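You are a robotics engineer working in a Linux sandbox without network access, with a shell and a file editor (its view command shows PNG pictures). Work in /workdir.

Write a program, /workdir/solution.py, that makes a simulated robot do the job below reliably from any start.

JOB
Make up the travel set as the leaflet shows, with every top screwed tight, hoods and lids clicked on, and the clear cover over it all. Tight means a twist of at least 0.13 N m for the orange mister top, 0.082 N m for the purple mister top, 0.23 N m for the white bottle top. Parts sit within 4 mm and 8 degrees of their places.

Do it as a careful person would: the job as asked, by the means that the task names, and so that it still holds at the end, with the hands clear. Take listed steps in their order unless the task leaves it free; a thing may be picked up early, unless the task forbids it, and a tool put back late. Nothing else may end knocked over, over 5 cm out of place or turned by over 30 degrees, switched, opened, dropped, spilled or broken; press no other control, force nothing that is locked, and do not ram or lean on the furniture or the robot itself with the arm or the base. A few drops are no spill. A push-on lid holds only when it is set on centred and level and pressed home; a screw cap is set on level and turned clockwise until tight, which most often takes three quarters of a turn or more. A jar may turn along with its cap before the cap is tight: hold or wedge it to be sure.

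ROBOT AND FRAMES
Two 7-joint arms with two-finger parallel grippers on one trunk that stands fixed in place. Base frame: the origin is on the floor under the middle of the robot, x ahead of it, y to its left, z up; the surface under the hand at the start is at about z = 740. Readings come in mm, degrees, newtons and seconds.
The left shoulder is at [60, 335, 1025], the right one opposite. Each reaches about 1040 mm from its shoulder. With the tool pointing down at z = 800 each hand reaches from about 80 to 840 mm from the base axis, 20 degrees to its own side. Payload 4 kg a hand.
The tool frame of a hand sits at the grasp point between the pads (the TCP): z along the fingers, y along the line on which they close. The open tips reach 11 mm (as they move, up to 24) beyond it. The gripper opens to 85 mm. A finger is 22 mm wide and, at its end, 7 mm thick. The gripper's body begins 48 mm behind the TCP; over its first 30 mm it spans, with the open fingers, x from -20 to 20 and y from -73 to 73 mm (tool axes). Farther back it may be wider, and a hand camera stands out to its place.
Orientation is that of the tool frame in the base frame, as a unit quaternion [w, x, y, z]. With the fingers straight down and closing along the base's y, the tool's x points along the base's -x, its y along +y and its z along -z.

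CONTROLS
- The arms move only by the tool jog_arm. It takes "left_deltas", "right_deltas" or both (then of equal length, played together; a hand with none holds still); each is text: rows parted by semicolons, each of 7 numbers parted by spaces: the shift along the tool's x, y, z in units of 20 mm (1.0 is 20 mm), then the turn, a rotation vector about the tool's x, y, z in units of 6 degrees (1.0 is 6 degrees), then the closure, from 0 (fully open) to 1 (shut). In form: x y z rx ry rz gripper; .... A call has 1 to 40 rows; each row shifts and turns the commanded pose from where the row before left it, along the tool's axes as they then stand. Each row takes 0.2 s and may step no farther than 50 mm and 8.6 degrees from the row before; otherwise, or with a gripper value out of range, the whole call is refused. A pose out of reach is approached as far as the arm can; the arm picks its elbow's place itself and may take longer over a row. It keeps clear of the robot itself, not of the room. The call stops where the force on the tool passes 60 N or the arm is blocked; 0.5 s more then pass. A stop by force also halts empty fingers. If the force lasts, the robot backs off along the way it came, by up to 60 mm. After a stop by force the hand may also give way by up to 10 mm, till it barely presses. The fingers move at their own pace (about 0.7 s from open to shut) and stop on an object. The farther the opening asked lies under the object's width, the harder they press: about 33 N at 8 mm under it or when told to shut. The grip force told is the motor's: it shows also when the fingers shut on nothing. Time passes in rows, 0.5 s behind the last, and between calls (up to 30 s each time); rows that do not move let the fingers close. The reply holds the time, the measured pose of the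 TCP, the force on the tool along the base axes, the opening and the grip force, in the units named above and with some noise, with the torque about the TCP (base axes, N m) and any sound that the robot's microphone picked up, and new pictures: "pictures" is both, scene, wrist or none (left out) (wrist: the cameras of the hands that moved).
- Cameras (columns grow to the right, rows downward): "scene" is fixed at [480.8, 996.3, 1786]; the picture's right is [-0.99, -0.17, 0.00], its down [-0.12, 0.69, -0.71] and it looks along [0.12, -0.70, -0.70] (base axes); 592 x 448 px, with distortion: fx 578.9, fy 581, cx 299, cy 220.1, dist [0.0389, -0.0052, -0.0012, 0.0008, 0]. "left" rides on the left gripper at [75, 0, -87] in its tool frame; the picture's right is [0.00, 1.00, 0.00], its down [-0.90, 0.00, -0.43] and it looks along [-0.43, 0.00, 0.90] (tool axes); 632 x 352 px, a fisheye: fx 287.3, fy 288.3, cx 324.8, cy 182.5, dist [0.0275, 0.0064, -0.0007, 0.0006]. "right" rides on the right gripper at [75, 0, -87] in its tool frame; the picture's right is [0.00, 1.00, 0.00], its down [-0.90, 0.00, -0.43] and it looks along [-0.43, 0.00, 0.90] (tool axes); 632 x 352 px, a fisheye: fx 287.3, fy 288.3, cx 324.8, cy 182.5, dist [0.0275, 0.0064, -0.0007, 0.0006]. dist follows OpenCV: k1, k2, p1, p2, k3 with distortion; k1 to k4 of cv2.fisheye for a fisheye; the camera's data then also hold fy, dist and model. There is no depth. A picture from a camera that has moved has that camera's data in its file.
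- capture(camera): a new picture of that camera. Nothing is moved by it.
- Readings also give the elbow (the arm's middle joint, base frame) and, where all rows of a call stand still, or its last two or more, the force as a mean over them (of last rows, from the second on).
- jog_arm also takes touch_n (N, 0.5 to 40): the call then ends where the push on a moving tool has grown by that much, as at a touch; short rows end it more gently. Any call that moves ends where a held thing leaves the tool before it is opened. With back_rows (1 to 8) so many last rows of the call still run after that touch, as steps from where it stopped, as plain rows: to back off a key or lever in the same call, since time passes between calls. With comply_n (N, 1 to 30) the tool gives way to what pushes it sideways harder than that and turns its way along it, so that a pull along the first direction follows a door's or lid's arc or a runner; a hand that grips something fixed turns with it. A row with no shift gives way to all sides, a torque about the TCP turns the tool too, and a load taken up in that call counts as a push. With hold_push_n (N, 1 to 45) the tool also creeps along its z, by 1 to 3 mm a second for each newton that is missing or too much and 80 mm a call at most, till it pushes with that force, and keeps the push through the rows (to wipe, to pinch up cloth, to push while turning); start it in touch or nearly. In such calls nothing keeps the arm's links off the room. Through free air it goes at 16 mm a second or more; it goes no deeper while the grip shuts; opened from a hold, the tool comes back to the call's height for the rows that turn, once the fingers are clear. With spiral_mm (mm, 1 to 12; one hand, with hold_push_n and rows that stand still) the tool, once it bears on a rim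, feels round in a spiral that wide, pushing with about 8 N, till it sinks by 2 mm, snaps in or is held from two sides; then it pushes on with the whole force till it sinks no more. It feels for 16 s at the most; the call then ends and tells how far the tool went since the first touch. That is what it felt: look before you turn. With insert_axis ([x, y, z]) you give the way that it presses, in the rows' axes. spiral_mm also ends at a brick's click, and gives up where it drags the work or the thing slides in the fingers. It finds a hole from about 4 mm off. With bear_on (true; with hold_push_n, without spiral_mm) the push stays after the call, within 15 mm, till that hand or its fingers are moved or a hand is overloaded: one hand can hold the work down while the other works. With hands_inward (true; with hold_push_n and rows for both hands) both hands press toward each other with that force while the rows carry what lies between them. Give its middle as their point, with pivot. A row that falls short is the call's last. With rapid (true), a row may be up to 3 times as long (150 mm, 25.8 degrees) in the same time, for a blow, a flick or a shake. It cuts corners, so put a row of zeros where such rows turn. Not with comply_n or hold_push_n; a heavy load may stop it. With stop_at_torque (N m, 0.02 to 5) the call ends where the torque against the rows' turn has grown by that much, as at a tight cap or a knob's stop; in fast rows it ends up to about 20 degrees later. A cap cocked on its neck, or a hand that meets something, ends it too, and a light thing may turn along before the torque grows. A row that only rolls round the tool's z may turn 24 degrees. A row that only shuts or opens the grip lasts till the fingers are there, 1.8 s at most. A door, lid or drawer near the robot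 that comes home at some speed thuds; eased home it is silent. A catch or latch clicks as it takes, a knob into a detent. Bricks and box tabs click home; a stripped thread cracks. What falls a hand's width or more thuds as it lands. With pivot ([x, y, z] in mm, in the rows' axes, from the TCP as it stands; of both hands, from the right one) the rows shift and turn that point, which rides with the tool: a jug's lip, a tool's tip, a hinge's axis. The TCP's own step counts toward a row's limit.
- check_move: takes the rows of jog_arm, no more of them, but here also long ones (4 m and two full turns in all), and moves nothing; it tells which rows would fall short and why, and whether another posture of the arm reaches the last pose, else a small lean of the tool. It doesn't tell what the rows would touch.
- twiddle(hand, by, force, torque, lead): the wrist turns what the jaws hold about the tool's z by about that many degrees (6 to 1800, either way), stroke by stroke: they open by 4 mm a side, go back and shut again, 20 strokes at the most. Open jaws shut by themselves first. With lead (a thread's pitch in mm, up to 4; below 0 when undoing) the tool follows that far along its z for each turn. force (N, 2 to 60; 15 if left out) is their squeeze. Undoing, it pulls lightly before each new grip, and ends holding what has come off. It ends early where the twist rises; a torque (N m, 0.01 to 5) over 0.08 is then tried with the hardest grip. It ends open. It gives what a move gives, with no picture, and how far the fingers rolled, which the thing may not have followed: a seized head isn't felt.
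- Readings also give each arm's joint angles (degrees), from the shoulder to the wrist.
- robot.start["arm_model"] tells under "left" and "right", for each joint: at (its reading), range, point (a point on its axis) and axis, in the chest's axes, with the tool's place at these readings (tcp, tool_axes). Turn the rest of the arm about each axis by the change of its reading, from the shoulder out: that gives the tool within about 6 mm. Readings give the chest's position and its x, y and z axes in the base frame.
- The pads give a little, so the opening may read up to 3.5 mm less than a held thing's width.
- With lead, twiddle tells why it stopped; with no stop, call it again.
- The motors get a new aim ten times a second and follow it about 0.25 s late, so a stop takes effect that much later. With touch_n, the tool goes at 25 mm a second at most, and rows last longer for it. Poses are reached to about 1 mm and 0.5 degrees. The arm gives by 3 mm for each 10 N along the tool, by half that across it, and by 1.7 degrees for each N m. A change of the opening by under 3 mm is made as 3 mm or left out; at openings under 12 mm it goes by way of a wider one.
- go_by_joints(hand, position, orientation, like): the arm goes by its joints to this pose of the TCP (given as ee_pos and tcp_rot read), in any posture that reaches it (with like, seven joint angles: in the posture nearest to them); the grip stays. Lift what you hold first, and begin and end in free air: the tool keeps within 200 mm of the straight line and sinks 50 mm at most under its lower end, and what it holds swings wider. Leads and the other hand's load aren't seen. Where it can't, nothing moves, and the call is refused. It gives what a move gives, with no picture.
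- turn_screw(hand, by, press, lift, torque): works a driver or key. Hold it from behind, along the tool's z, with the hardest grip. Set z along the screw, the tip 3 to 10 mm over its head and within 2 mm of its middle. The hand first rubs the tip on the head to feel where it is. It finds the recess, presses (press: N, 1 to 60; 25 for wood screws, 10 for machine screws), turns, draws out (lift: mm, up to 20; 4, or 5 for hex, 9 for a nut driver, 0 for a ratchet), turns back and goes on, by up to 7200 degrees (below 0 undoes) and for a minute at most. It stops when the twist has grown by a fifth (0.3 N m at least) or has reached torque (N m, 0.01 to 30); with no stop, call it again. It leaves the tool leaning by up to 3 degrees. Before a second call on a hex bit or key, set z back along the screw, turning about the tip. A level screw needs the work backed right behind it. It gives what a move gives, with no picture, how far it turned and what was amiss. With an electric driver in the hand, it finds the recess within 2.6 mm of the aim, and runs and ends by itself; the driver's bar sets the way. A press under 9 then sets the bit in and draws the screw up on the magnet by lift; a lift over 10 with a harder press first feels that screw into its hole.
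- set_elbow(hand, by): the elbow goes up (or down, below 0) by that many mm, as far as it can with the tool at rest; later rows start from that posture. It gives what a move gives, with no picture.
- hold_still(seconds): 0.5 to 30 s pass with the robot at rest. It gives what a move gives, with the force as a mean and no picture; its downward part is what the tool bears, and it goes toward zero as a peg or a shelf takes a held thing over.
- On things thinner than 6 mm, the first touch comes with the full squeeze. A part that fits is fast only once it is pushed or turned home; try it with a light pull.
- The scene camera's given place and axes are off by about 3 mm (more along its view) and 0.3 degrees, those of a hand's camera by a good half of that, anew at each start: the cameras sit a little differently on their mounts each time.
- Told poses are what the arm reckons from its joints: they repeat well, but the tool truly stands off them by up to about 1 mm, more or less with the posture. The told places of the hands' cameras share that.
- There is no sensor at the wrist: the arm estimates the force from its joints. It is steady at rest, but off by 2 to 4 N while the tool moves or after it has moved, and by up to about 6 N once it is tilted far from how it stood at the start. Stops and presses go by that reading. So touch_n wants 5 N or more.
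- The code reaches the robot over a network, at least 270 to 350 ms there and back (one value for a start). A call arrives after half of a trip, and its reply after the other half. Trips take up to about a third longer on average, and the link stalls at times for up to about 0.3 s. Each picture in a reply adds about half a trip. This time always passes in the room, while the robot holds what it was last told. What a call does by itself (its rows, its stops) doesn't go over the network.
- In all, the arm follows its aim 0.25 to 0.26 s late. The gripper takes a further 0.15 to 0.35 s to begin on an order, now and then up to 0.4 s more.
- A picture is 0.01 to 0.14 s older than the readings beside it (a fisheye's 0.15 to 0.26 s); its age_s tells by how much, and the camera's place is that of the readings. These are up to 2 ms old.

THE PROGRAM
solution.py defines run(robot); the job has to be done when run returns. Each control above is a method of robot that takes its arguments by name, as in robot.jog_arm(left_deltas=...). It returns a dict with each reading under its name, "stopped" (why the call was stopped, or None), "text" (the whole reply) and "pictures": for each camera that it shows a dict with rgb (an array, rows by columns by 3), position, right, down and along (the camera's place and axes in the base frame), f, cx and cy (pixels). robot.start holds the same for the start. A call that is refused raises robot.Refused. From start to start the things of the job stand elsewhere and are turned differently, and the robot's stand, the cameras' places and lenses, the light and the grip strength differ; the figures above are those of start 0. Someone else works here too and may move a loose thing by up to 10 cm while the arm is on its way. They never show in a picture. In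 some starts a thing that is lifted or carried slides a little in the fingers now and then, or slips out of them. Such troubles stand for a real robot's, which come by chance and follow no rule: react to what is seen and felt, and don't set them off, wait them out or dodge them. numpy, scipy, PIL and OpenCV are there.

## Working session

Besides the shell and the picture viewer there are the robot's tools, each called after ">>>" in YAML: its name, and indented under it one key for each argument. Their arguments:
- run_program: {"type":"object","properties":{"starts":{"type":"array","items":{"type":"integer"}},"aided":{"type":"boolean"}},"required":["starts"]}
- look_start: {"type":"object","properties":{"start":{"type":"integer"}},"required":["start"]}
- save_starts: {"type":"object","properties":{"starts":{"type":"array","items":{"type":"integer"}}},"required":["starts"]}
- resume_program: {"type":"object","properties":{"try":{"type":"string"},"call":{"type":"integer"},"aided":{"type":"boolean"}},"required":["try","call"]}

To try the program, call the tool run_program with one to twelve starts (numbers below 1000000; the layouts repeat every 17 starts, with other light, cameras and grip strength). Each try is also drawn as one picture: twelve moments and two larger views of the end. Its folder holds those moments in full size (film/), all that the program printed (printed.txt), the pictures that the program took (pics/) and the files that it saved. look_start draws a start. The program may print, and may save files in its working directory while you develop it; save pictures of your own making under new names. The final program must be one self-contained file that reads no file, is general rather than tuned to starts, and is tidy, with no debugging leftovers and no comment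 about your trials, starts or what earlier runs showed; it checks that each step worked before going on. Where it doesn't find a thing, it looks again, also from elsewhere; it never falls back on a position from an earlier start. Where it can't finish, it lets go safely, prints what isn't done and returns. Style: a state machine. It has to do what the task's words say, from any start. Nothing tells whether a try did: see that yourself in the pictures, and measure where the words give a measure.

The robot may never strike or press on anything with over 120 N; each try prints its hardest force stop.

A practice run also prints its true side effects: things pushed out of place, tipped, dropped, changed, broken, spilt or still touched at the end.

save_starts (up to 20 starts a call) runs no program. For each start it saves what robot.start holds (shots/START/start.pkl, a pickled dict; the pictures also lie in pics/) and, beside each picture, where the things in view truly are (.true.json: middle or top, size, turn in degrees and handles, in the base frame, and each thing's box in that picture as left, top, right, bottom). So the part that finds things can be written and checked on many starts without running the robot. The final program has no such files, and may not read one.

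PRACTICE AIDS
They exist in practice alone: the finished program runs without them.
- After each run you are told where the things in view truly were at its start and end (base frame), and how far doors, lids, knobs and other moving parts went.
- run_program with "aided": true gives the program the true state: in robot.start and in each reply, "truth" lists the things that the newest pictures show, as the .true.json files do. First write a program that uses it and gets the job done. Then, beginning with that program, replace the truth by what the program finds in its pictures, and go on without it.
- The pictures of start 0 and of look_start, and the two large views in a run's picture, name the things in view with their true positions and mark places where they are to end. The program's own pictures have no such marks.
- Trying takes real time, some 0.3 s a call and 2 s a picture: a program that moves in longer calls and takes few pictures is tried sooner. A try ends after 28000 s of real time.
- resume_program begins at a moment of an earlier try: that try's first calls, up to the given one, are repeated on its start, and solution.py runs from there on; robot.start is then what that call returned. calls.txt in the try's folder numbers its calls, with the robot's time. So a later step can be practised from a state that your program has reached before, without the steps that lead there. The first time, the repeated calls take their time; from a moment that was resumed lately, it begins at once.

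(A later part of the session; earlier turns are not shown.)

View /workdir/v/a.png

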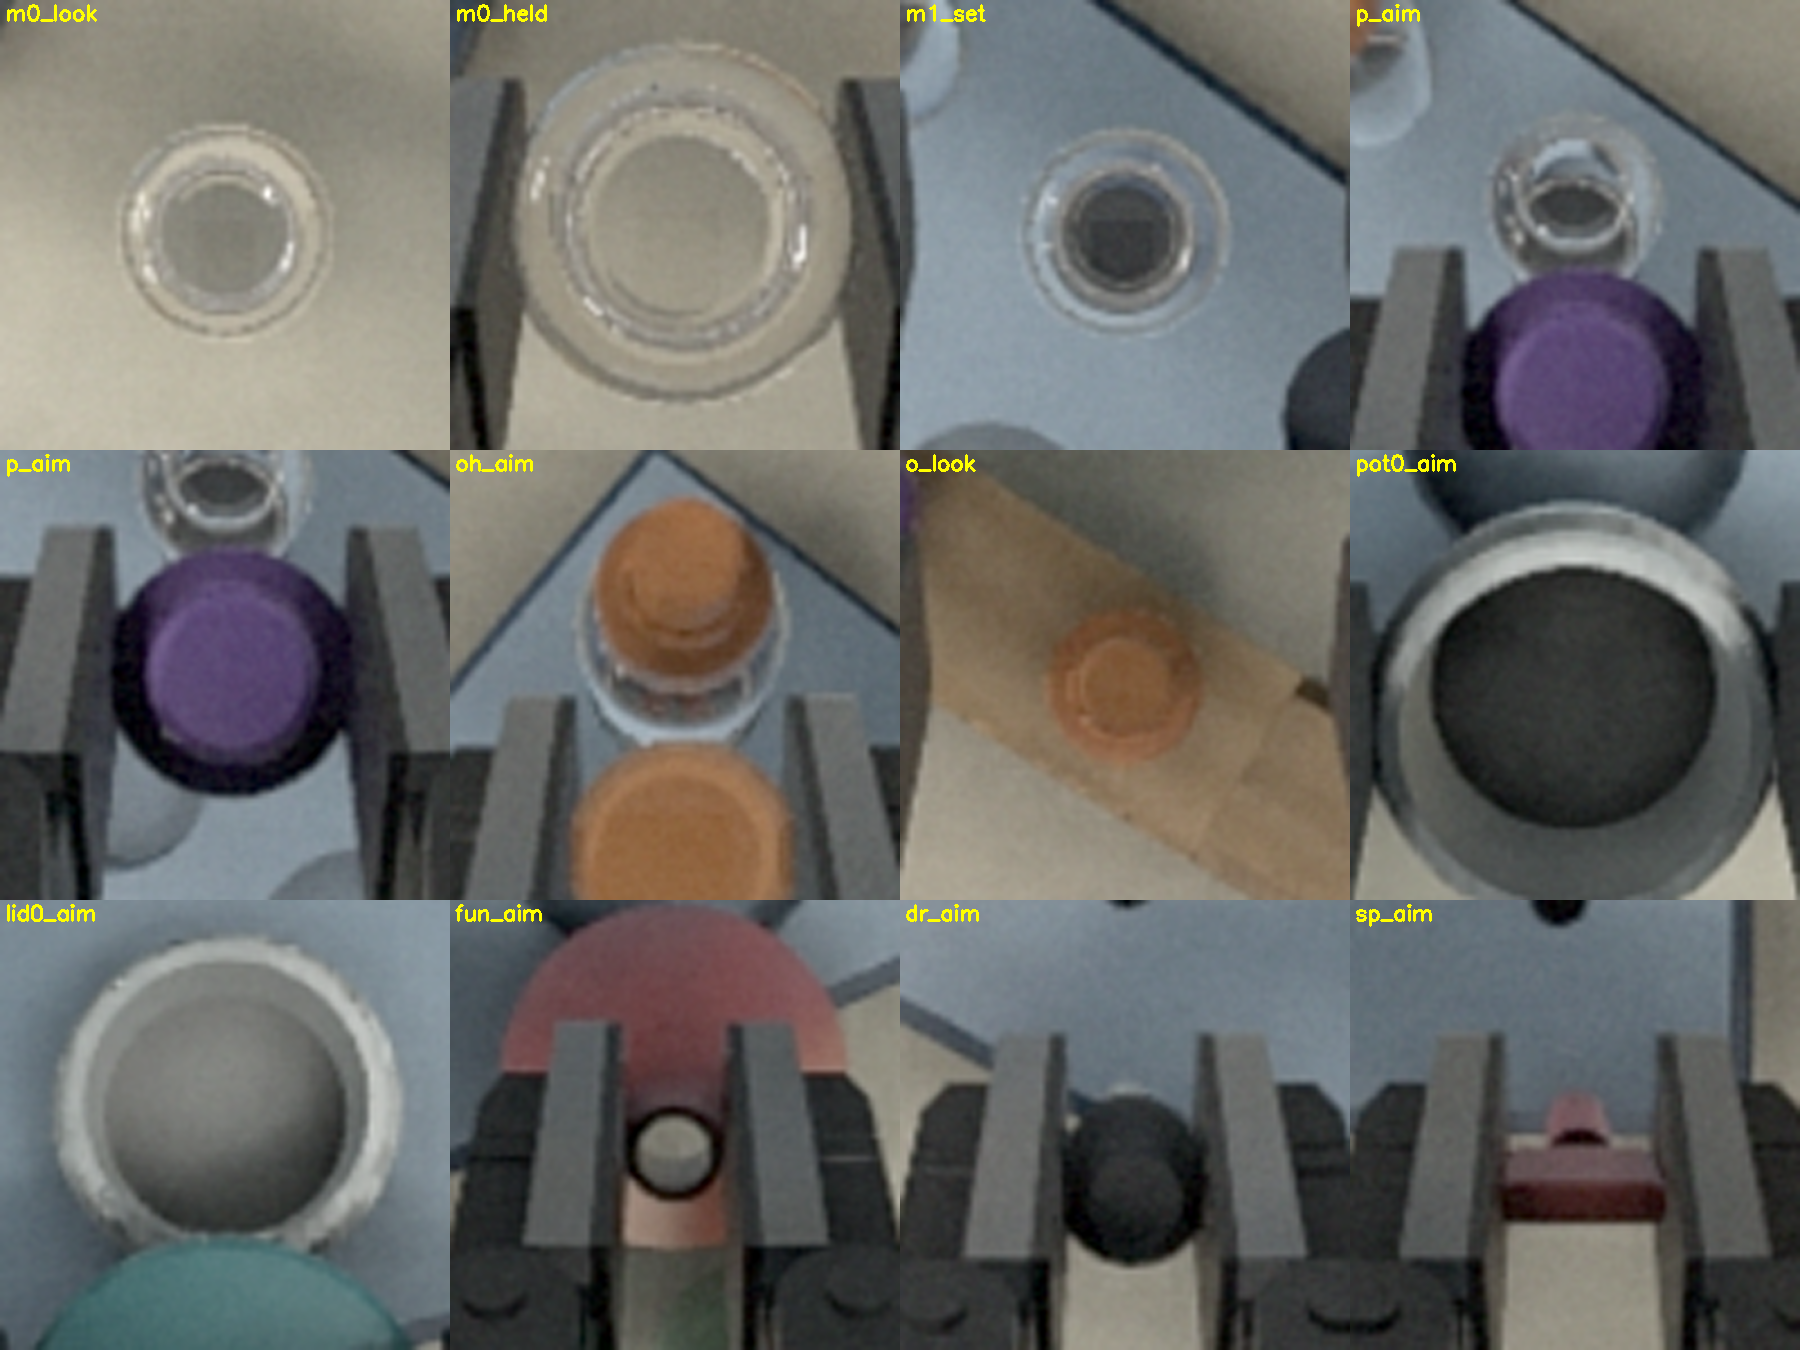

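```bash
cd /workdir; ls; ls dev runs; cat dev/base.py; cat dev/cam.py; cat dev/mont.py
```

```text
dev
pics
runs
shots
solution.py
start0
v
dev:
base.py
cam.py
e1.py
e10.py
e11.py
e12.py
e13.py
e2.py
e3.py
e4.py
e5.py
e6.py
e7.py
e8.py
e9.py
mont.py

runs:
002_start9
003_start0
004_start0
005_start0
006_start9
007_start9
008_start9
009_start9
010_start9
011_start9
012_start9
013_start9
014_start9
015_start9
016_start9
017_start0
018_start0
019_start0
020_start0
021_start0
022_start0
import math, pickle
import numpy as np
import cv2
from scipy.spatial.transform import Rotation as Rot
np.set_printoptions(suppress=True, precision=2, linewidth=200)
DOWN = np.diag([-1.0, 1.0, -1.0])
def rz(d): return Rot.from_euler('z', d, degrees=True).as_matrix()
def ry(d): return Rot.from_euler('y', d, degrees=True).as_matrix()
def rx(d): return Rot.from_euler('x', d, degrees=True).as_matrix()
def qmat(q): return Rot.from_quat([q[1], q[2], q[3], q[0]]).as_matrix()
def matq(R):
    q = Rot.from_matrix(R).as_quat(); return [q[3], q[0], q[1], q[2]]
def tool(az, tilt): return rz(az) @ ry(-tilt) @ DOWN
def clos(w): return min(1.0, max(0.0, 1 - w / 85.0))
def azim(R): return np.degrees(np.arctan2(-R[0, 1], R[1, 1]))

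class Bot:
    def __init__(s, robot):
        s.robot = robot; s.r = robot.start; s.verbose = True
        s.g = {h: clos(s.r[h + '_opening'] - (6 if s.r[h + '_grip_force'] > 5 else 0)) for h in ('left', 'right')}
        s.c = {h: s.pose(h) for h in s.g}
    def pose(s, h):
        return np.array(s.r[h + '_ee_pos'], float), qmat(s.r[h + '_tcp_rot'])
    def sync(s, h): s.c[h] = s.pose(h)
    def rows(s, h, way, step=40, astep=8):
        p, R = s.c[h]; out = []
        for p1, R1, g in way:
            p1 = np.array(p1, float)
            rv = Rot.from_matrix(R.T @ R1).as_rotvec(degrees=True)
            n = max(1, math.ceil(max(np.linalg.norm(p1 - p) / step, np.linalg.norm(rv) / astep) - 1e-6))
            d = (p1 - p) / n
            for i in range(n):
                out.append(list(R.T @ d / 20) + list(rv / n / 6) + [g])
                R = R @ Rot.from_rotvec(rv / n, degrees=True).as_matrix()
            p = p1
        return out
    def jog(s, h, rows, **k):
        for i in range(0, len(rows), 40):
            t = '; '.join(' '.join('%.5f' % x for x in r) for r in rows[i:i + 40])
            s.r = s.robot.jog_arm(**{h + '_deltas': t}, **k)
            p, R = s.c[h]
            for r in rows[i:i + 40]:
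                p = p + R @ np.array(r[:3]) * 20; R = R @ Rot.from_rotvec(np.array(r[3:6]) * 6, degrees=True).as_matrix()
            s.c[h] = p, R
            s.g[h] = rows[min(i + 39, len(rows) - 1)][6]
            if s.r['stopped']: s.sync(h); break
            if np.linalg.norm(s.pose(h)[0] - p) > 4 and not k:
                print('   !! short by', s.pose(h)[0] - p, [l[:200] for l in s.r['text'].split('\n') if not l.startswith(('left_', 'right_', 'chest', 'time_s', 'left joints', 'right joints'))]); s.sync(h)
        return s.r
    def move(s, h, p, R=None, g=None, step=40, astep=8, **k):
        R = s.c[h][1] if R is None else R
        g = s.g[h] if g is None else g
        r = s.jog(h, s.rows(h, [(p, R, g)], step, astep), **k)
        q, Q = s.pose(h)
        if s.verbose: print('move', h[0], np.round(p, 1), 'err', q - p, 'rot', Rot.from_matrix(Q @ R.T).as_rotvec(degrees=True), 'F', r[h + '_wrist_force'], 'J', np.round(r[h + '_joint angles']).astype(int), 't', r['time_s'], (r['stopped'] or '')[:70])
        return r
    def shot(s, cam, name=None):
        r = s.robot.capture(camera=cam)
        s.r = dict(s.r, truth=r.get('truth', []))
        pic = r['pictures'][cam]
        if name:
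            pickle.dump((pic, {k: v for k, v in s.r.items() if k != 'pictures'}), open(name + '.pkl', 'wb'))
        return pic
    def cam_at(s, h, c, R, **k):
        return s.move(h, np.array(c, float) - R @ np.array([75, 0, -87.0]), R, **k)

def show(b, h, tag=''):
    r = b.r
    print(tag, r['time_s'], r[h + '_ee_pos'], 'az %.1f' % azim(b.pose(h)[1]), 'F', r[h + '_wrist_force'], 'M', r[h + '_moment'], 'open', r[h + '_opening'], r[h + '_grip_force'],
          [l[:150] for l in r['text'].split('\n') if not l.startswith(('left_', 'right_', 'chest', 'time_s', 'left joints', 'right joints'))] or '')
def truth(b, *names):
    print('      truth', '; '.join('%s %s yaw %d tilt %d %s' % (t['name'][:14], [int(v) for v in t['centre']], t['yaw'], t['tilt'], [int(v) for v in t['foot_top_z']]) for t in b.r.get('truth', []) if any(n in t['name'] and 'cover' not in t['name'].replace(n, '') for n in names)))
def where(b, name, near=None):
    c = [np.array(t['centre']) for t in b.r['truth'] if name in t['name']]
    return min(c, key=lambda v: np.linalg.norm(v[:2] - near[:2]) if near is not None else 0)
def grip(b, h, w):
    b.jog(h, [[0, 0, 0, 0, 0, 0, clos(w)]]); show(b, h, 'grip %.0f' % w)
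def still(b, h, n=3, **k):
    return b.jog(h, [[0, 0, 0, 0, 0, 0, b.g[h]]] * n, **k)
def settle(b, h, p, R, tol=0.4, n=5):
    v, b.verbose = b.verbose, False
    b.move(h, p, R)
    for i in range(n):
        q, Q = b.pose(h); e = np.array(p) - q; er = Rot.from_matrix(R @ Q.T).as_rotvec()
        if np.linalg.norm(e[:2]) < tol and np.degrees(np.linalg.norm(er)) < .3: break
        b.move(h, b.c[h][0] + .7 * e, Rot.from_rotvec(.7 * er).as_matrix() @ b.c[h][1])
    b.verbose = v
    print('settle', i, b.pose(h)[0] - p)
def down(b, h, d, **k): return b.move(h, b.c[h][0] - [0, 0, d], **k)

def top(az, tilt): return rz(az) @ ry(-tilt) @ rz(180) @ DOWN
def flip(b, h, g=None):
    s = 1 if h == 'left' else -1
    a = azim(b.pose(h)[1]); d = (s * (180 - a)) % 360
    n = math.ceil(d / 23)
    b.jog(h, [[0, 0, 0, 0, 0, -s * d / n / 6, b.g[h] if g is None else g]] * n)
def case(b):
    t = [t for t in b.r['truth'] if t['name'] == 'travel case'][0]
    return lambda u, v, z=0: np.array([t['centre'][0], t['centre'][1], z]) + rz(t['yaw']) @ [u, v, 0]

SH = {'left': np.array([60, 335, 1025.]), 'right': np.array([60, -335, 1025.])}
UP = np.array([0, 0, 1.0])
def bearing(h, p): return np.degrees(np.arctan2(p[1] - SH[h][1], p[0] - SH[h][0]))
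def gp(G, R, d=12): return np.array(G, float) - R[:, 2] * d
def G_of(b, h, d=12):
    p, R = b.pose(h); return p + R[:, 2] * d
def joints(b, h, p, R):
    s = 1 if h == 'right' else -1
    like = [s * bearing(h, p) - 35, 40, -60, 100, 70, 45, -s * 60 * (1 if h == 'right' else -1)]
    t = b.r['time_s']
    b.r = b.robot.go_by_joints(hand=h, position=[float(x) for x in p], orientation=[float(x) for x in matq(R)], like=like)
    b.sync(h); print('joints', h[0], np.round(p), 'err', b.pose(h)[0] - p, np.round(b.r[h + '_joint angles']), 'dt %.1f' % (b.r['time_s'] - t), b.r['stopped'] or '')
def pick(b, h, P, gz, tilt, w, name, az=None, lift=100, wopen=None, squeeze=8):
    G = np.array([P[0], P[1], gz]); R = top(bearing(h, G) if az is None else az, tilt)
    joints(b, h, gp([G[0], G[1], 960], R), R)
    b.move(h, gp(G + 80 * UP, R), R, g=clos(wopen or w + 18)); b.shot(h, name + '_look')
    b.move(h, gp(G + 25 * UP, R), R); b.move(h, gp(G, R), R, step=10, touch_n=8); grip(b, h, w - squeeze)
    b.shot(h, name + '_grip')
    b.move(h, gp(G + lift * UP, R), R, step=20); b.shot(h, name + '_held')
def carry(b, h, Q, gz, tilt, name, az=None, via=None):
    R = top(bearing(h, Q) if az is None else az, tilt); G = np.array([Q[0], Q[1], gz])
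    back = R[:, 2] * [1, 1, 0]; back /= np.linalg.norm(back)
    z = via or max(gz, G_of(b, h)[2])
    b.move(h, gp([*G_of(b, h)[:2], z], b.c[h][1])); b.move(h, gp([*(G - back * 35)[:2], z], R), R)
    b.move(h, gp(G - back * 35, R), R); b.shot(h, name + '_aim')
    settle(b, h, gp(G, R), R); b.shot(h, name + '_over')
    return R
def arc(G, az0, az1, tilt, g, F=0, d=12, dz=0):
    n = max(1, math.ceil(abs(az1 - az0) / 8)); way = []
    for i in range(n + 1):
        R = top(az0 + (az1 - az0) * i / n, tilt); f = R.T @ (-UP * F)
        way.append((gp(G, R, d) + R @ (f * [.15, .15, .3]) - UP * dz * i / n, R, g))
    return way
def notes(b): return [l[:150] for l in b.r['text'].split('\n') if not l.startswith(('left_', 'right_', 'chest', 'time_s', 'left joints', 'right joints'))] or ''
def stroke(b, h, G, az, span, tilt, w, depth, rep):
    R = top(az + span, tilt); v, b.verbose = b.verbose, False
    b.jog(h, b.rows(h, [(gp(G, top(a, tilt)), top(a, tilt), clos(w + 12)) for a in np.linspace(azim(b.c[h][1]) % 360 - 180, az + span, 10)]))
    e = G_of(b, h) - G
    way = [(gp(G - UP * depth, top(a, tilt)), top(a, tilt), clos(w - 10)) for a in np.linspace(az + span, az - span, 11)]
    b.jog(h, [[0, 0, 0, 0, 0, 0, clos(w - 10)]])
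    b.jog(h, b.rows(h, way, step=12) + [[0] * 6 + [clos(w - 10)]] * 2, pictures='none')
    r = b.r; print('stroke e', e, G_of(b, h) - G, 'F', r[h + '_wrist_force'], 'M', r[h + '_moment'][2], r[h + '_opening'], np.round(r[h + '_joint angles']).astype(int), rep(), notes(b))
    R = top(az - span, tilt)
    b.jog(h, b.rows(h, [(gp(G, R), R, clos(w - 10))], step=12) + [[0] * 6 + [clos(w + 12)]], pictures='none')
    b.verbose = v
def ray(p,uv):
    K=np.array([[p['f'],0,p['cx']],[0,p['fy'],p['cy']],[0,0,1]])
    x=np.array(uv,float).reshape(-1,1,2)
    n=cv2.fisheye.undistortPoints(x,K,np.array(p['dist'],float))[:,0]
    r=np.array(p['right'])*n[:,:1]+np.array(p['down'])*n[:,1:]+np.array(p['along'])
    return r/np.linalg.norm(r,axis=1,keepdims=True)
def hit(p,uv,z):
    r=ray(p,uv); return np.array(p['position'])+r*((z-p['position'][2])/r[:,2])[:,None]
def blob(p, test, z, near):
    from scipy import ndimage as ni
    m = ni.binary_fill_holes(ni.binary_opening(test(p['rgb'].astype(float) + 1), iterations=2)); l, n = ni.label(m); out = []
    for i in range(1, n + 1):
        y, x = np.nonzero(l == i)
        if len(x) > 150:
            P = hit(p, np.stack([x, y], 1), z); out.append(np.append(cv2.minEnclosingCircle(P[:, :2].astype(np.float32))[0], z))
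    return min(out, key=lambda q: np.linalg.norm(q[:2] - near[:2]))
import numpy as np, cv2, json, pickle
def load(path):
    d=json.load(open(path+'.json'))
    for k in ('position','right','down','along','dist'): d[k]=np.array(d[k],float)
    d['rgb']=cv2.imread(path+'.png')[:,:,::-1].copy()
    return d
def proj(p,P):
    P=np.asarray(P,float); v=P-p['position']
    x=v@p['right']; y=v@p['down']; z=v@p['along']; k=p['dist']
    if p['model']=='fisheye':
        r=np.hypot(x,y)+1e-12; t=np.arctan2(r,z); t2=t*t
        s=t*(1+t2*(k[0]+t2*(k[1]+t2*(k[2]+t2*k[3]))))/r
        a,b=x*s,y*s
    else:
        x=x/z;y=y/z;r2=x*x+y*y; s=1+r2*(k[0]+r2*(k[1]+r2*k[4]))
        a=x*s+2*k[2]*x*y+k[3]*(r2+2*x*x); b=y*s+k[2]*(r2+2*y*y)+2*k[3]*x*y
    return np.stack([p['f']*a+p['cx'],p['fy']*b+p['cy']],-1)
def ray(p,uv):
    K=np.array([[p['f'],0,p['cx']],[0,p['fy'],p['cy']],[0,0,1]])
    x=np.array(uv,float).reshape(-1,1,2)
    n=(cv2.fisheye.undistortPoints(x,K,p['dist']) if p['model']=='fisheye' else cv2.undistortPoints(x,K,p['dist']))[:,0]
    r=p['right']*n[:,:1]+p['down']*n[:,1:]+p['along']
    return r/np.linalg.norm(r,axis=1,keepdims=True)
def hit(p,uv,z):
    r=ray(p,uv); return p['position']+r*((z-p['position'][2])/r[:,2])[:,None]
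def plane(p,o,ex,ey,w,h,res):
    "picture of the plane through o, centred, ex to the right, ey down"
    u=(np.arange(int(w/res))+.5)*res-w/2; v=(np.arange(int(h/res))+.5)*res-h/2
    P=np.array(o,float)+u[None,:,None]*np.array(ex,float)+v[:,None,None]*np.array(ey,float)
    m=proj(p,P).astype(np.float32)
    return cv2.remap(p['rgb'],m[...,0],m[...,1],cv2.INTER_CUBIC)
def grid(im,res,step=10,col=(255,0,255)):
    im=im.copy(); h,w=im.shape[:2]; o=im.copy()
    for k in range(-40,41):
        x=int(round(w/2+k*step/res-.5)); y=int(round(h/2+k*step/res-.5))
        c=(0,255,255) if k==0 else col
        cv2.line(o,(x,0),(x,h),c,1); cv2.line(o,(0,y),(w,y),c,1)
    return cv2.addWeighted(im,.7,o,.3,0)
def tile(ims,n):
    h=max(i.shape[0] for i in ims); w=max(i.shape[1] for i in ims)
    ims=[np.pad(i,((0,h-i.shape[0]),(0,w-i.shape[1]),(0,0))) for i in ims]
    while len(ims)%n: ims.append(np.zeros_like(ims[0]))
    return np.vstack([np.hstack(ims[i:i+n]) for i in range(0,len(ims),n)])
def save(name,im): cv2.imwrite('/workdir/v/'+name+'.png',np.ascontiguousarray(im[:,:,::-1]))
import sys; sys.path.insert(0,'/workdir/dev')
from cam import *
import glob
run=sys.argv[1]; run=glob.glob('/workdir/runs/'+run+'*')[0]
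ims=[]
for n in sys.argv[3:]:
    p,r=pickle.load(open(f'{run}/{n}.pkl','rb'))
    im=p['rgb'].copy(); cv2.putText(im,n,(5,20),0,.7,(255,255,0),2); ims.append(im)
save('a',tile(ims,int(sys.argv[2])))
```

View /workdir/start0/pics/000_scene.png

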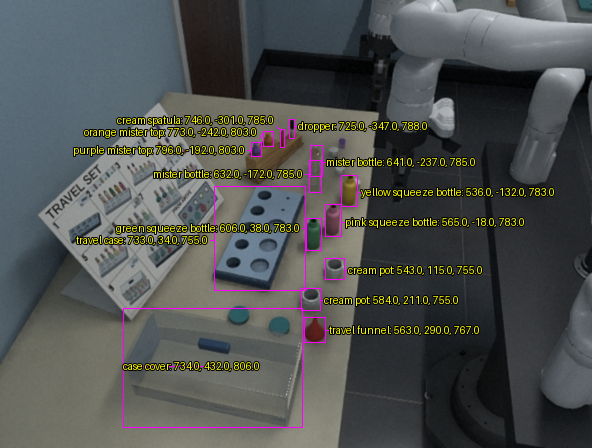

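```bash
cd /workdir; cat dev/e10.py dev/e11.py dev/e12.py dev/e13.py; cat shots/0/pics/000_left.true.json | head -50; ls runs/004_start0 runs/004_start0/pics | head -80
```

```text
def run(robot):
    b = Bot(robot); h = 'right'
    b.g['left'] = clos(28); b.g['right'] = clos(40)
    grip(b, 'left', 50)
    grip(b, h, 15)
    def yaw(): return [t['yaw'] for t in b.r['truth'] if 'yellow' in t['name']][0]
    a0 = azim(b.pose(h)[1]) - yaw()
    def rep(tag):
        r = b.r
        print(tag, 'rel %.1f' % ((a0 - (azim(b.pose(h)[1]) - yaw())) % 360), r['right_ee_pos'], 'R', r['right_wrist_force'], r['right_moment'], r['right_grip_force'], yaw(), (r['stopped'] or '')[:50])
    def turn(a, **k):
        n = math.ceil(abs(a) / 20)
        b.jog(h, [[0, 0, 0, 0, 0, a / n / 6, b.g[h]]] * n + [[0, 0, 0, 0, 0, 0, b.g[h]]] * 2, **k)
    still(b, h); rep('start')
    turn(100, hold_push_n=3); rep('100')
    turn(40, hold_push_n=3); rep('140')
    turn(30, hold_push_n=3); rep('170')
    for f in (10, 20, 30, 40):
        grip(b, h, 40); b.sync(h); b.move(h, [700, -32.6, 849], top(20, 0)); 
        a1 = azim(b.pose(h)[1]); grip(b, h, 15)
        if f > 10: a0 = last + azim(b.pose(h)[1]) - yaw()
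        else: a0 = rel0 + azim(b.pose(h)[1]) - yaw() if 0 else azim(b.pose(h)[1]) - yaw()
        still(b, h, 8, hold_push_n=f); rep('push %d' % f)
        for i in range(3):
            turn(30, hold_push_n=f); rep('  turn')
        last = ((a0 - (azim(b.pose(h)[1]) - yaw())) % 360)
        truth(b, 'travel case', 'yellow')
SH = {'left': np.array([60, 335, 1025.]), 'right': np.array([60, -335, 1025.])}
def bearing(h, p): return np.degrees(np.arctan2(p[1] - SH[h][1], p[0] - SH[h][0]))
def run(robot):
    b = Bot(robot); b.verbose = False
    def go(h, p, t, da=0):
        R = top(bearing(h, p) + da, t)
        b.move(h, p, R); r = b.r
        print(h[0], p, t, da, 'err', b.pose(h)[0] - p, 'J', np.round(r[h + '_joint angles']).astype(int), 'E', np.round(r[h + '_elbow']).astype(int), 'F', r[h + '_wrist_force'], r[h + '_moment'], r['time_s'])
    flip(b, 'left'); go('left', [400, 450, 1050], 10)
    flip(b, 'right'); h = 'right'
    go(h, [550, -250, 1000], 20)
    for k in range(2):
        go(h, [530, -130, 900], 35); go(h, [780, 170, 950], 35); go(h, [780, 170, 930], 45, 40); go(h, [780, 170, 930], 45, -40)
        go(h, [780, 170, 950], 35); go(h, [850, -200, 930], 35); go(h, [540, -400, 900], 35); go(h, [760, -80, 930], 35, 50); go(h, [760, -80, 930], 35, -50)
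    b.r = robot.set_elbow(hand=h, by=-100); b.sync(h); print(np.round(b.r['right_joint angles']), b.r['right_elbow'])
    go(h, [530, -130, 900], 35); go(h, [780, 170, 950], 35); go(h, [530, -130, 900], 35)
    go(h, [400, -450, 1050], 10)
    h = 'left'
    for k in range(2):
        go(h, [530, 280, 900], 35); go(h, [700, 0, 930], 35); go(h, [530, 30, 930], 35); go(h, [790, 270, 930], 35); go(h, [760, 150, 930], 35, 50); go(h, [760, 150, 930], 35, -50)
def run(robot):
    b = Bot(robot); h = 'right'
    R = top(20, 10); joints(b, 'left', [400, 450, 1050], R)
    C = case(b)
    M = sorted([np.array(t['centre']) for t in b.r['truth'] if t['name'] == 'mister bottle'], key=lambda p: -p[1])
    for i, P in enumerate(M):
        pick(b, h, P, 800, 38, 33, 'm%d' % i, lift=105); truth(b, 'mister bottle')
        C = case(b); Q = C(-120 + 60 * i, 31)
        R = carry(b, h, Q, 838, 38, 'm%d' % i); truth(b, 'mister bottle', 'travel case'); print(Q)
        down(b, h, 33, step=4, touch_n=6); truth(b, 'mister bottle', 'travel case')
        grip(b, h, 45); down(b, h, -90); b.shot(h, 'm%d_set' % i); truth(b, 'mister bottle', 'travel case')
    P = where(b, 'orange mister top')
    pick(b, h, P, 835, 38, 24, 'o', lift=90); truth(b, 'orange mister top')
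    Q = where(b, 'mister bottle', C(-120, 31))
    R = carry(b, h, Q, 928, 38, 'o'); truth(b, 'orange mister top', 'mister bottle')
    down(b, h, 64, step=8, touch_n=6); truth(b, 'orange mister top', 'mister bottle')
    settle(b, h, gp([Q[0], Q[1], 860], R), R); b.shot(h, 'o_near'); truth(b, 'orange mister top', 'mister bottle')
    down(b, h, 20, step=2, touch_n=6); truth(b, 'orange mister top', 'mister bottle'); b.shot(h, 'o_on')
def run(robot):
    b = Bot(robot); h = 'right'
    joints(b, h, [400, -450, 1050], top(-20, 10)); h = 'left'
    T = lambda n: [t for t in b.r['truth'] if t['name'] == n][0]
    P = np.array(T('case cover')['centre']); az = T('case cover')['yaw']; tilt = 50
    R = top(az, 25); joints(b, h, gp([P[0] - 20, P[1], 1000], R), R); b.shot(h, 'cv_pre')
    G = np.array([P[0], P[1], 870]); R = top(az, tilt)
    b.move(h, gp(G + 70 * UP, R), R, g=clos(45)); b.shot(h, 'cv_look')
    b.move(h, gp(G + 20 * UP, R), R); b.move(h, gp(G, R), R, step=10, touch_n=8); grip(b, h, 4); b.shot(h, 'cv_grip'); truth(b, 'case cover')
    b.move(h, gp(G + 135 * UP, R), R, step=20); show(b, h); b.shot(h, 'cv_held'); truth(b, 'case cover')
    Q = np.array(T('travel case')['centre']); az2 = T('travel case')['yaw']; R = top(az2, tilt)
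    b.move(h, gp([(P[0] + Q[0]) / 2 - 60, (P[1] + Q[1]) / 2, 1005], top((az + az2) / 2, tilt)), top((az + az2) / 2, tilt), step=25, astep=5)
    b.move(h, gp([Q[0], Q[1], 1005], R), R, step=25, astep=5); truth(b, 'case cover', 'travel case'); b.shot(h, 'cv_over')
    off = np.array(T('case cover')['centre']) - G_of(b, h); Q = Q - off
    settle(b, h, gp([Q[0], Q[1], 1005], R), R); truth(b, 'case cover', 'travel case')
    down(b, h, 95, step=8, touch_n=7); settle(b, h, gp([Q[0], Q[1], 906], R), R); b.shot(h, 'cv_near'); truth(b, 'case cover', 'travel case')
    down(b, h, 25, step=2, touch_n=8); truth(b, 'case cover', 'travel case'); b.shot(h, 'cv_on')
    grip(b, h, 40); down(b, h, -70); b.shot(h, 'cv_done'); truth(b, 'case cover', 'travel case')
{"time_s": 0.0, "things": [{"name": "travel case", "centre": [733.0, 34.0, 755.0], "size": [312.0, 136.0, 30.0], "yaw": -96.0, "tilt": 0, "foot_top_z": [740.0, 770.0], "box": [180, 226, 348, 302]}, {"name": "mister bottle", "centre": [632.0, -172.0, 785.0], "size": [33.0, 33.0, 90.0], "yaw": -102.0, "tilt": 0, "foot_top_z": [740.0, 830.0], "box": [128, 209, 166, 251]}, {"name": "mister bottle", "centre": [641.0, -237.0, 785.0], "size": [33.0, 33.0, 90.0], "yaw": -86.0, "tilt": 0, "foot_top_z": [740.0, 830.0], "box": [104, 211, 141, 251]}, {"name": "green squeeze bottle", "centre": [606.0, 38.0, 783.0], "size": [36.0, 36.0, 86.0], "yaw": -95.0, "tilt": 0, "foot_top_z": [740.0, 826.0], "box": [238, 199, 268, 242]}, {"name": "yellow squeeze bottle", "centre": [536.0, -132.0, 783.0], "size": [36.0, 36.0, 86.0], "yaw": -110.0, "tilt": 0, "foot_top_z": [740.0, 826.0], "box": [133, 161, 171, 200]}, {"name": "pink squeeze bottle", "centre": [565.0, -18.0, 783.0], "size": [36.0, 36.0, 86.0], "yaw": -95.0, "tilt": 0, "foot_top_z": [740.0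, 826.0], "box": [199, 178, 233, 219]}, {"name": "cream pot", "centre": [584.0, 211.0, 755.0], "size": [43.0, 43.0, 30.0], "yaw": -81.0, "tilt": 0, "foot_top_z": [740.0, 770.0], "box": [345, 185, 373, 215]}, {"name": "cream pot", "centre": [543.0, 115.0, 755.0], "size": [43.0, 43.0, 30.0], "yaw": -74.0, "tilt": 0, "foot_top_z": [740.0, 770.0], "box": [285, 161, 313, 193]}, {"name": "travel funnel", "centre": [563.0, 290.0, 767.0], "size": [46.0, 46.0, 54.0], "yaw": -107.0, "tilt": 0, "foot_top_z": [740.0, 794.0], "box": [392, 172, 419, 204]}, {"name": "dropper", "centre": [725.0, -347.0, 788.0], "size": [14.0, 14.0, 85.0], "yaw": -114.0, "tilt": 0, "foot_top_z": [746.0, 831.0], "box": [83, 250, 107, 278]}, {"name": "cream spatula", "centre": [746.0, -301.0, 785.0], "size": [16.0, 8.0, 78.0], "yaw": -114.0, "tilt": 0, "foot_top_z": [746.0, 824.0], "box": [102, 260, 124, 285]}, {"name": "case cover", "centre": [734.0, 432.0, 806.0], "size": [310.0, 134.0, 132.0], "yaw": -3.0, "tilt": 0, "foot_top_z": [740.0, 872.0], "box": [408, 190, 543, 351]}, {"name": "orange mister top", "centre": [773.0, -242.0, 803.0], "size": [24.0, 24.0, 106.0], "yaw": -114.0, "tilt": 0, "foot_top_z": [750.0, 856.0], "box": [128, 287, 138, 295]}, {"name": "orange mister hood", "centre": [652.0, -306.0, 752.0], "size": [22.0, 22.0, 24.0], "yaw": -89.0, "tilt": 0, "foot_top_z": [740.0, 764.0], "box": [102, 217, 115, 232]}, {"name": "purple mister top", "centre": [796.0, -192.0, 803.0], "size": [24.0, 24.0, 106.0], "yaw": -114.0, "tilt": 0, "foot_top_z": [750.0, 856.0]}, {"name": "purple mister hood", "centre": [581.0, -367.0, 752.0], "size": [22.0, 22.0, 24.0], "yaw": -70.0, "tilt": 0, "foot_top_z": [740.0, 764.0], "box": [71, 188, 84, 201]}]}runs/004_start0:
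c0.pkl
c1.pkl
c2.pkl
c3.pkl
c4.pkl
calls.txt
film
film.png
h0.pkl
h1.pkl
m0.pkl
m1.pkl
p0.pkl
p1.pkl
p2.pkl
pics
printed.txt
r0.pkl
r1.pkl
r2.pkl
s0.pkl
solution.py
v0.pkl
v1.pkl

runs/004_start0/pics:
000_left.json
000_left.png
000_right.json
000_right.png
000_scene.json
000_scene.png
003_left.json
003_left.png
006_left.json
006_left.png
008_left.json
008_left.png
011_left.json
011_left.png
013_left.json
013_left.png
016_left.json
016_left.png
018_left.json
018_left.png
021_left.json
021_left.png
023_left.json
023_left.png
027_right.json
027_right.png
030_right.json
030_right.png
032_right.json
032_right.png
035_right.json
035_right.png
037_right.json
037_right.png
040_right.json
040_right.png
042_right.json
042_right.png
045_right.json
045_right.png
047_right.json
047_right.png
```

```bash
cd /workdir; python3 dev/mont.py 004 2 c0 c1 c2 c3 c4 v0 v1 s0
```

```text
(no output)
```

View /workdir/v/a.png

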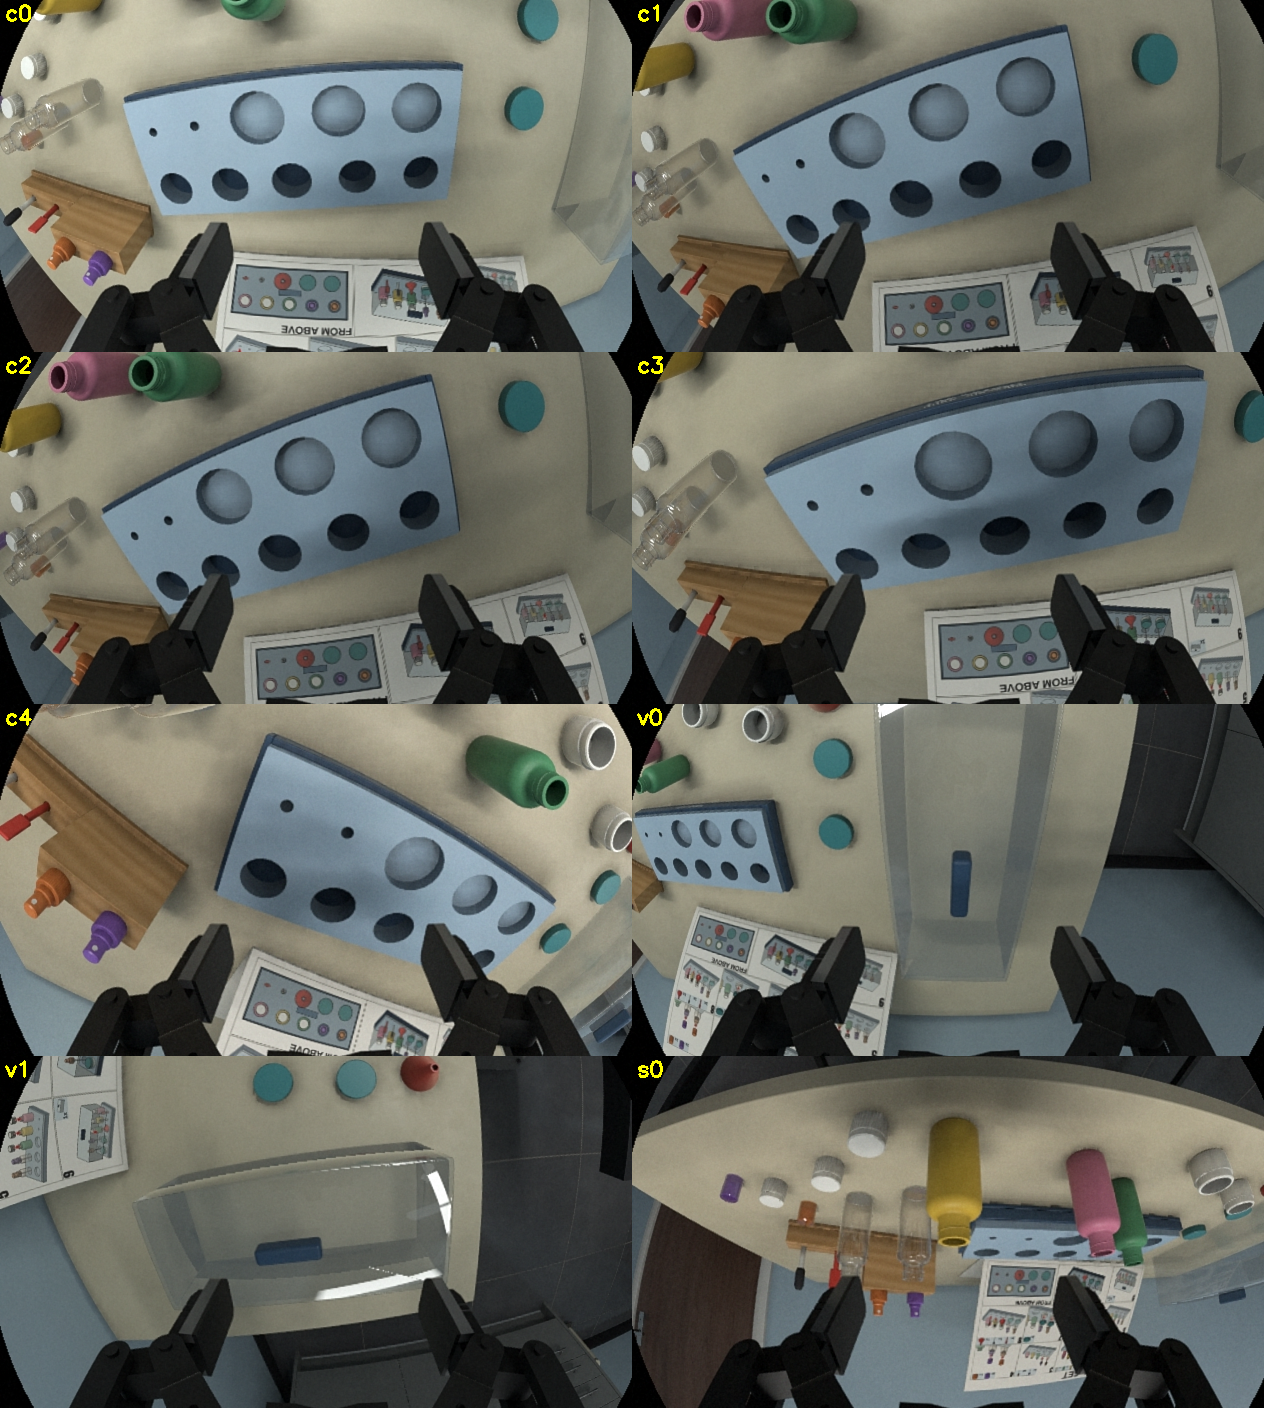

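```bash
cd /workdir; python3 dev/mont.py 017 2 m0_look m0_aim m0_over m1_look o_look o_aim o_over o_near; cp v/a.png v/a1.png; python3 dev/mont.py 021 2 pot0_look pot0_aim lid0_look lid0_aim fun_aim dr_aim sp_look sp_aim; cp v/a.png v/a2.png
```

```text
(no output)
```

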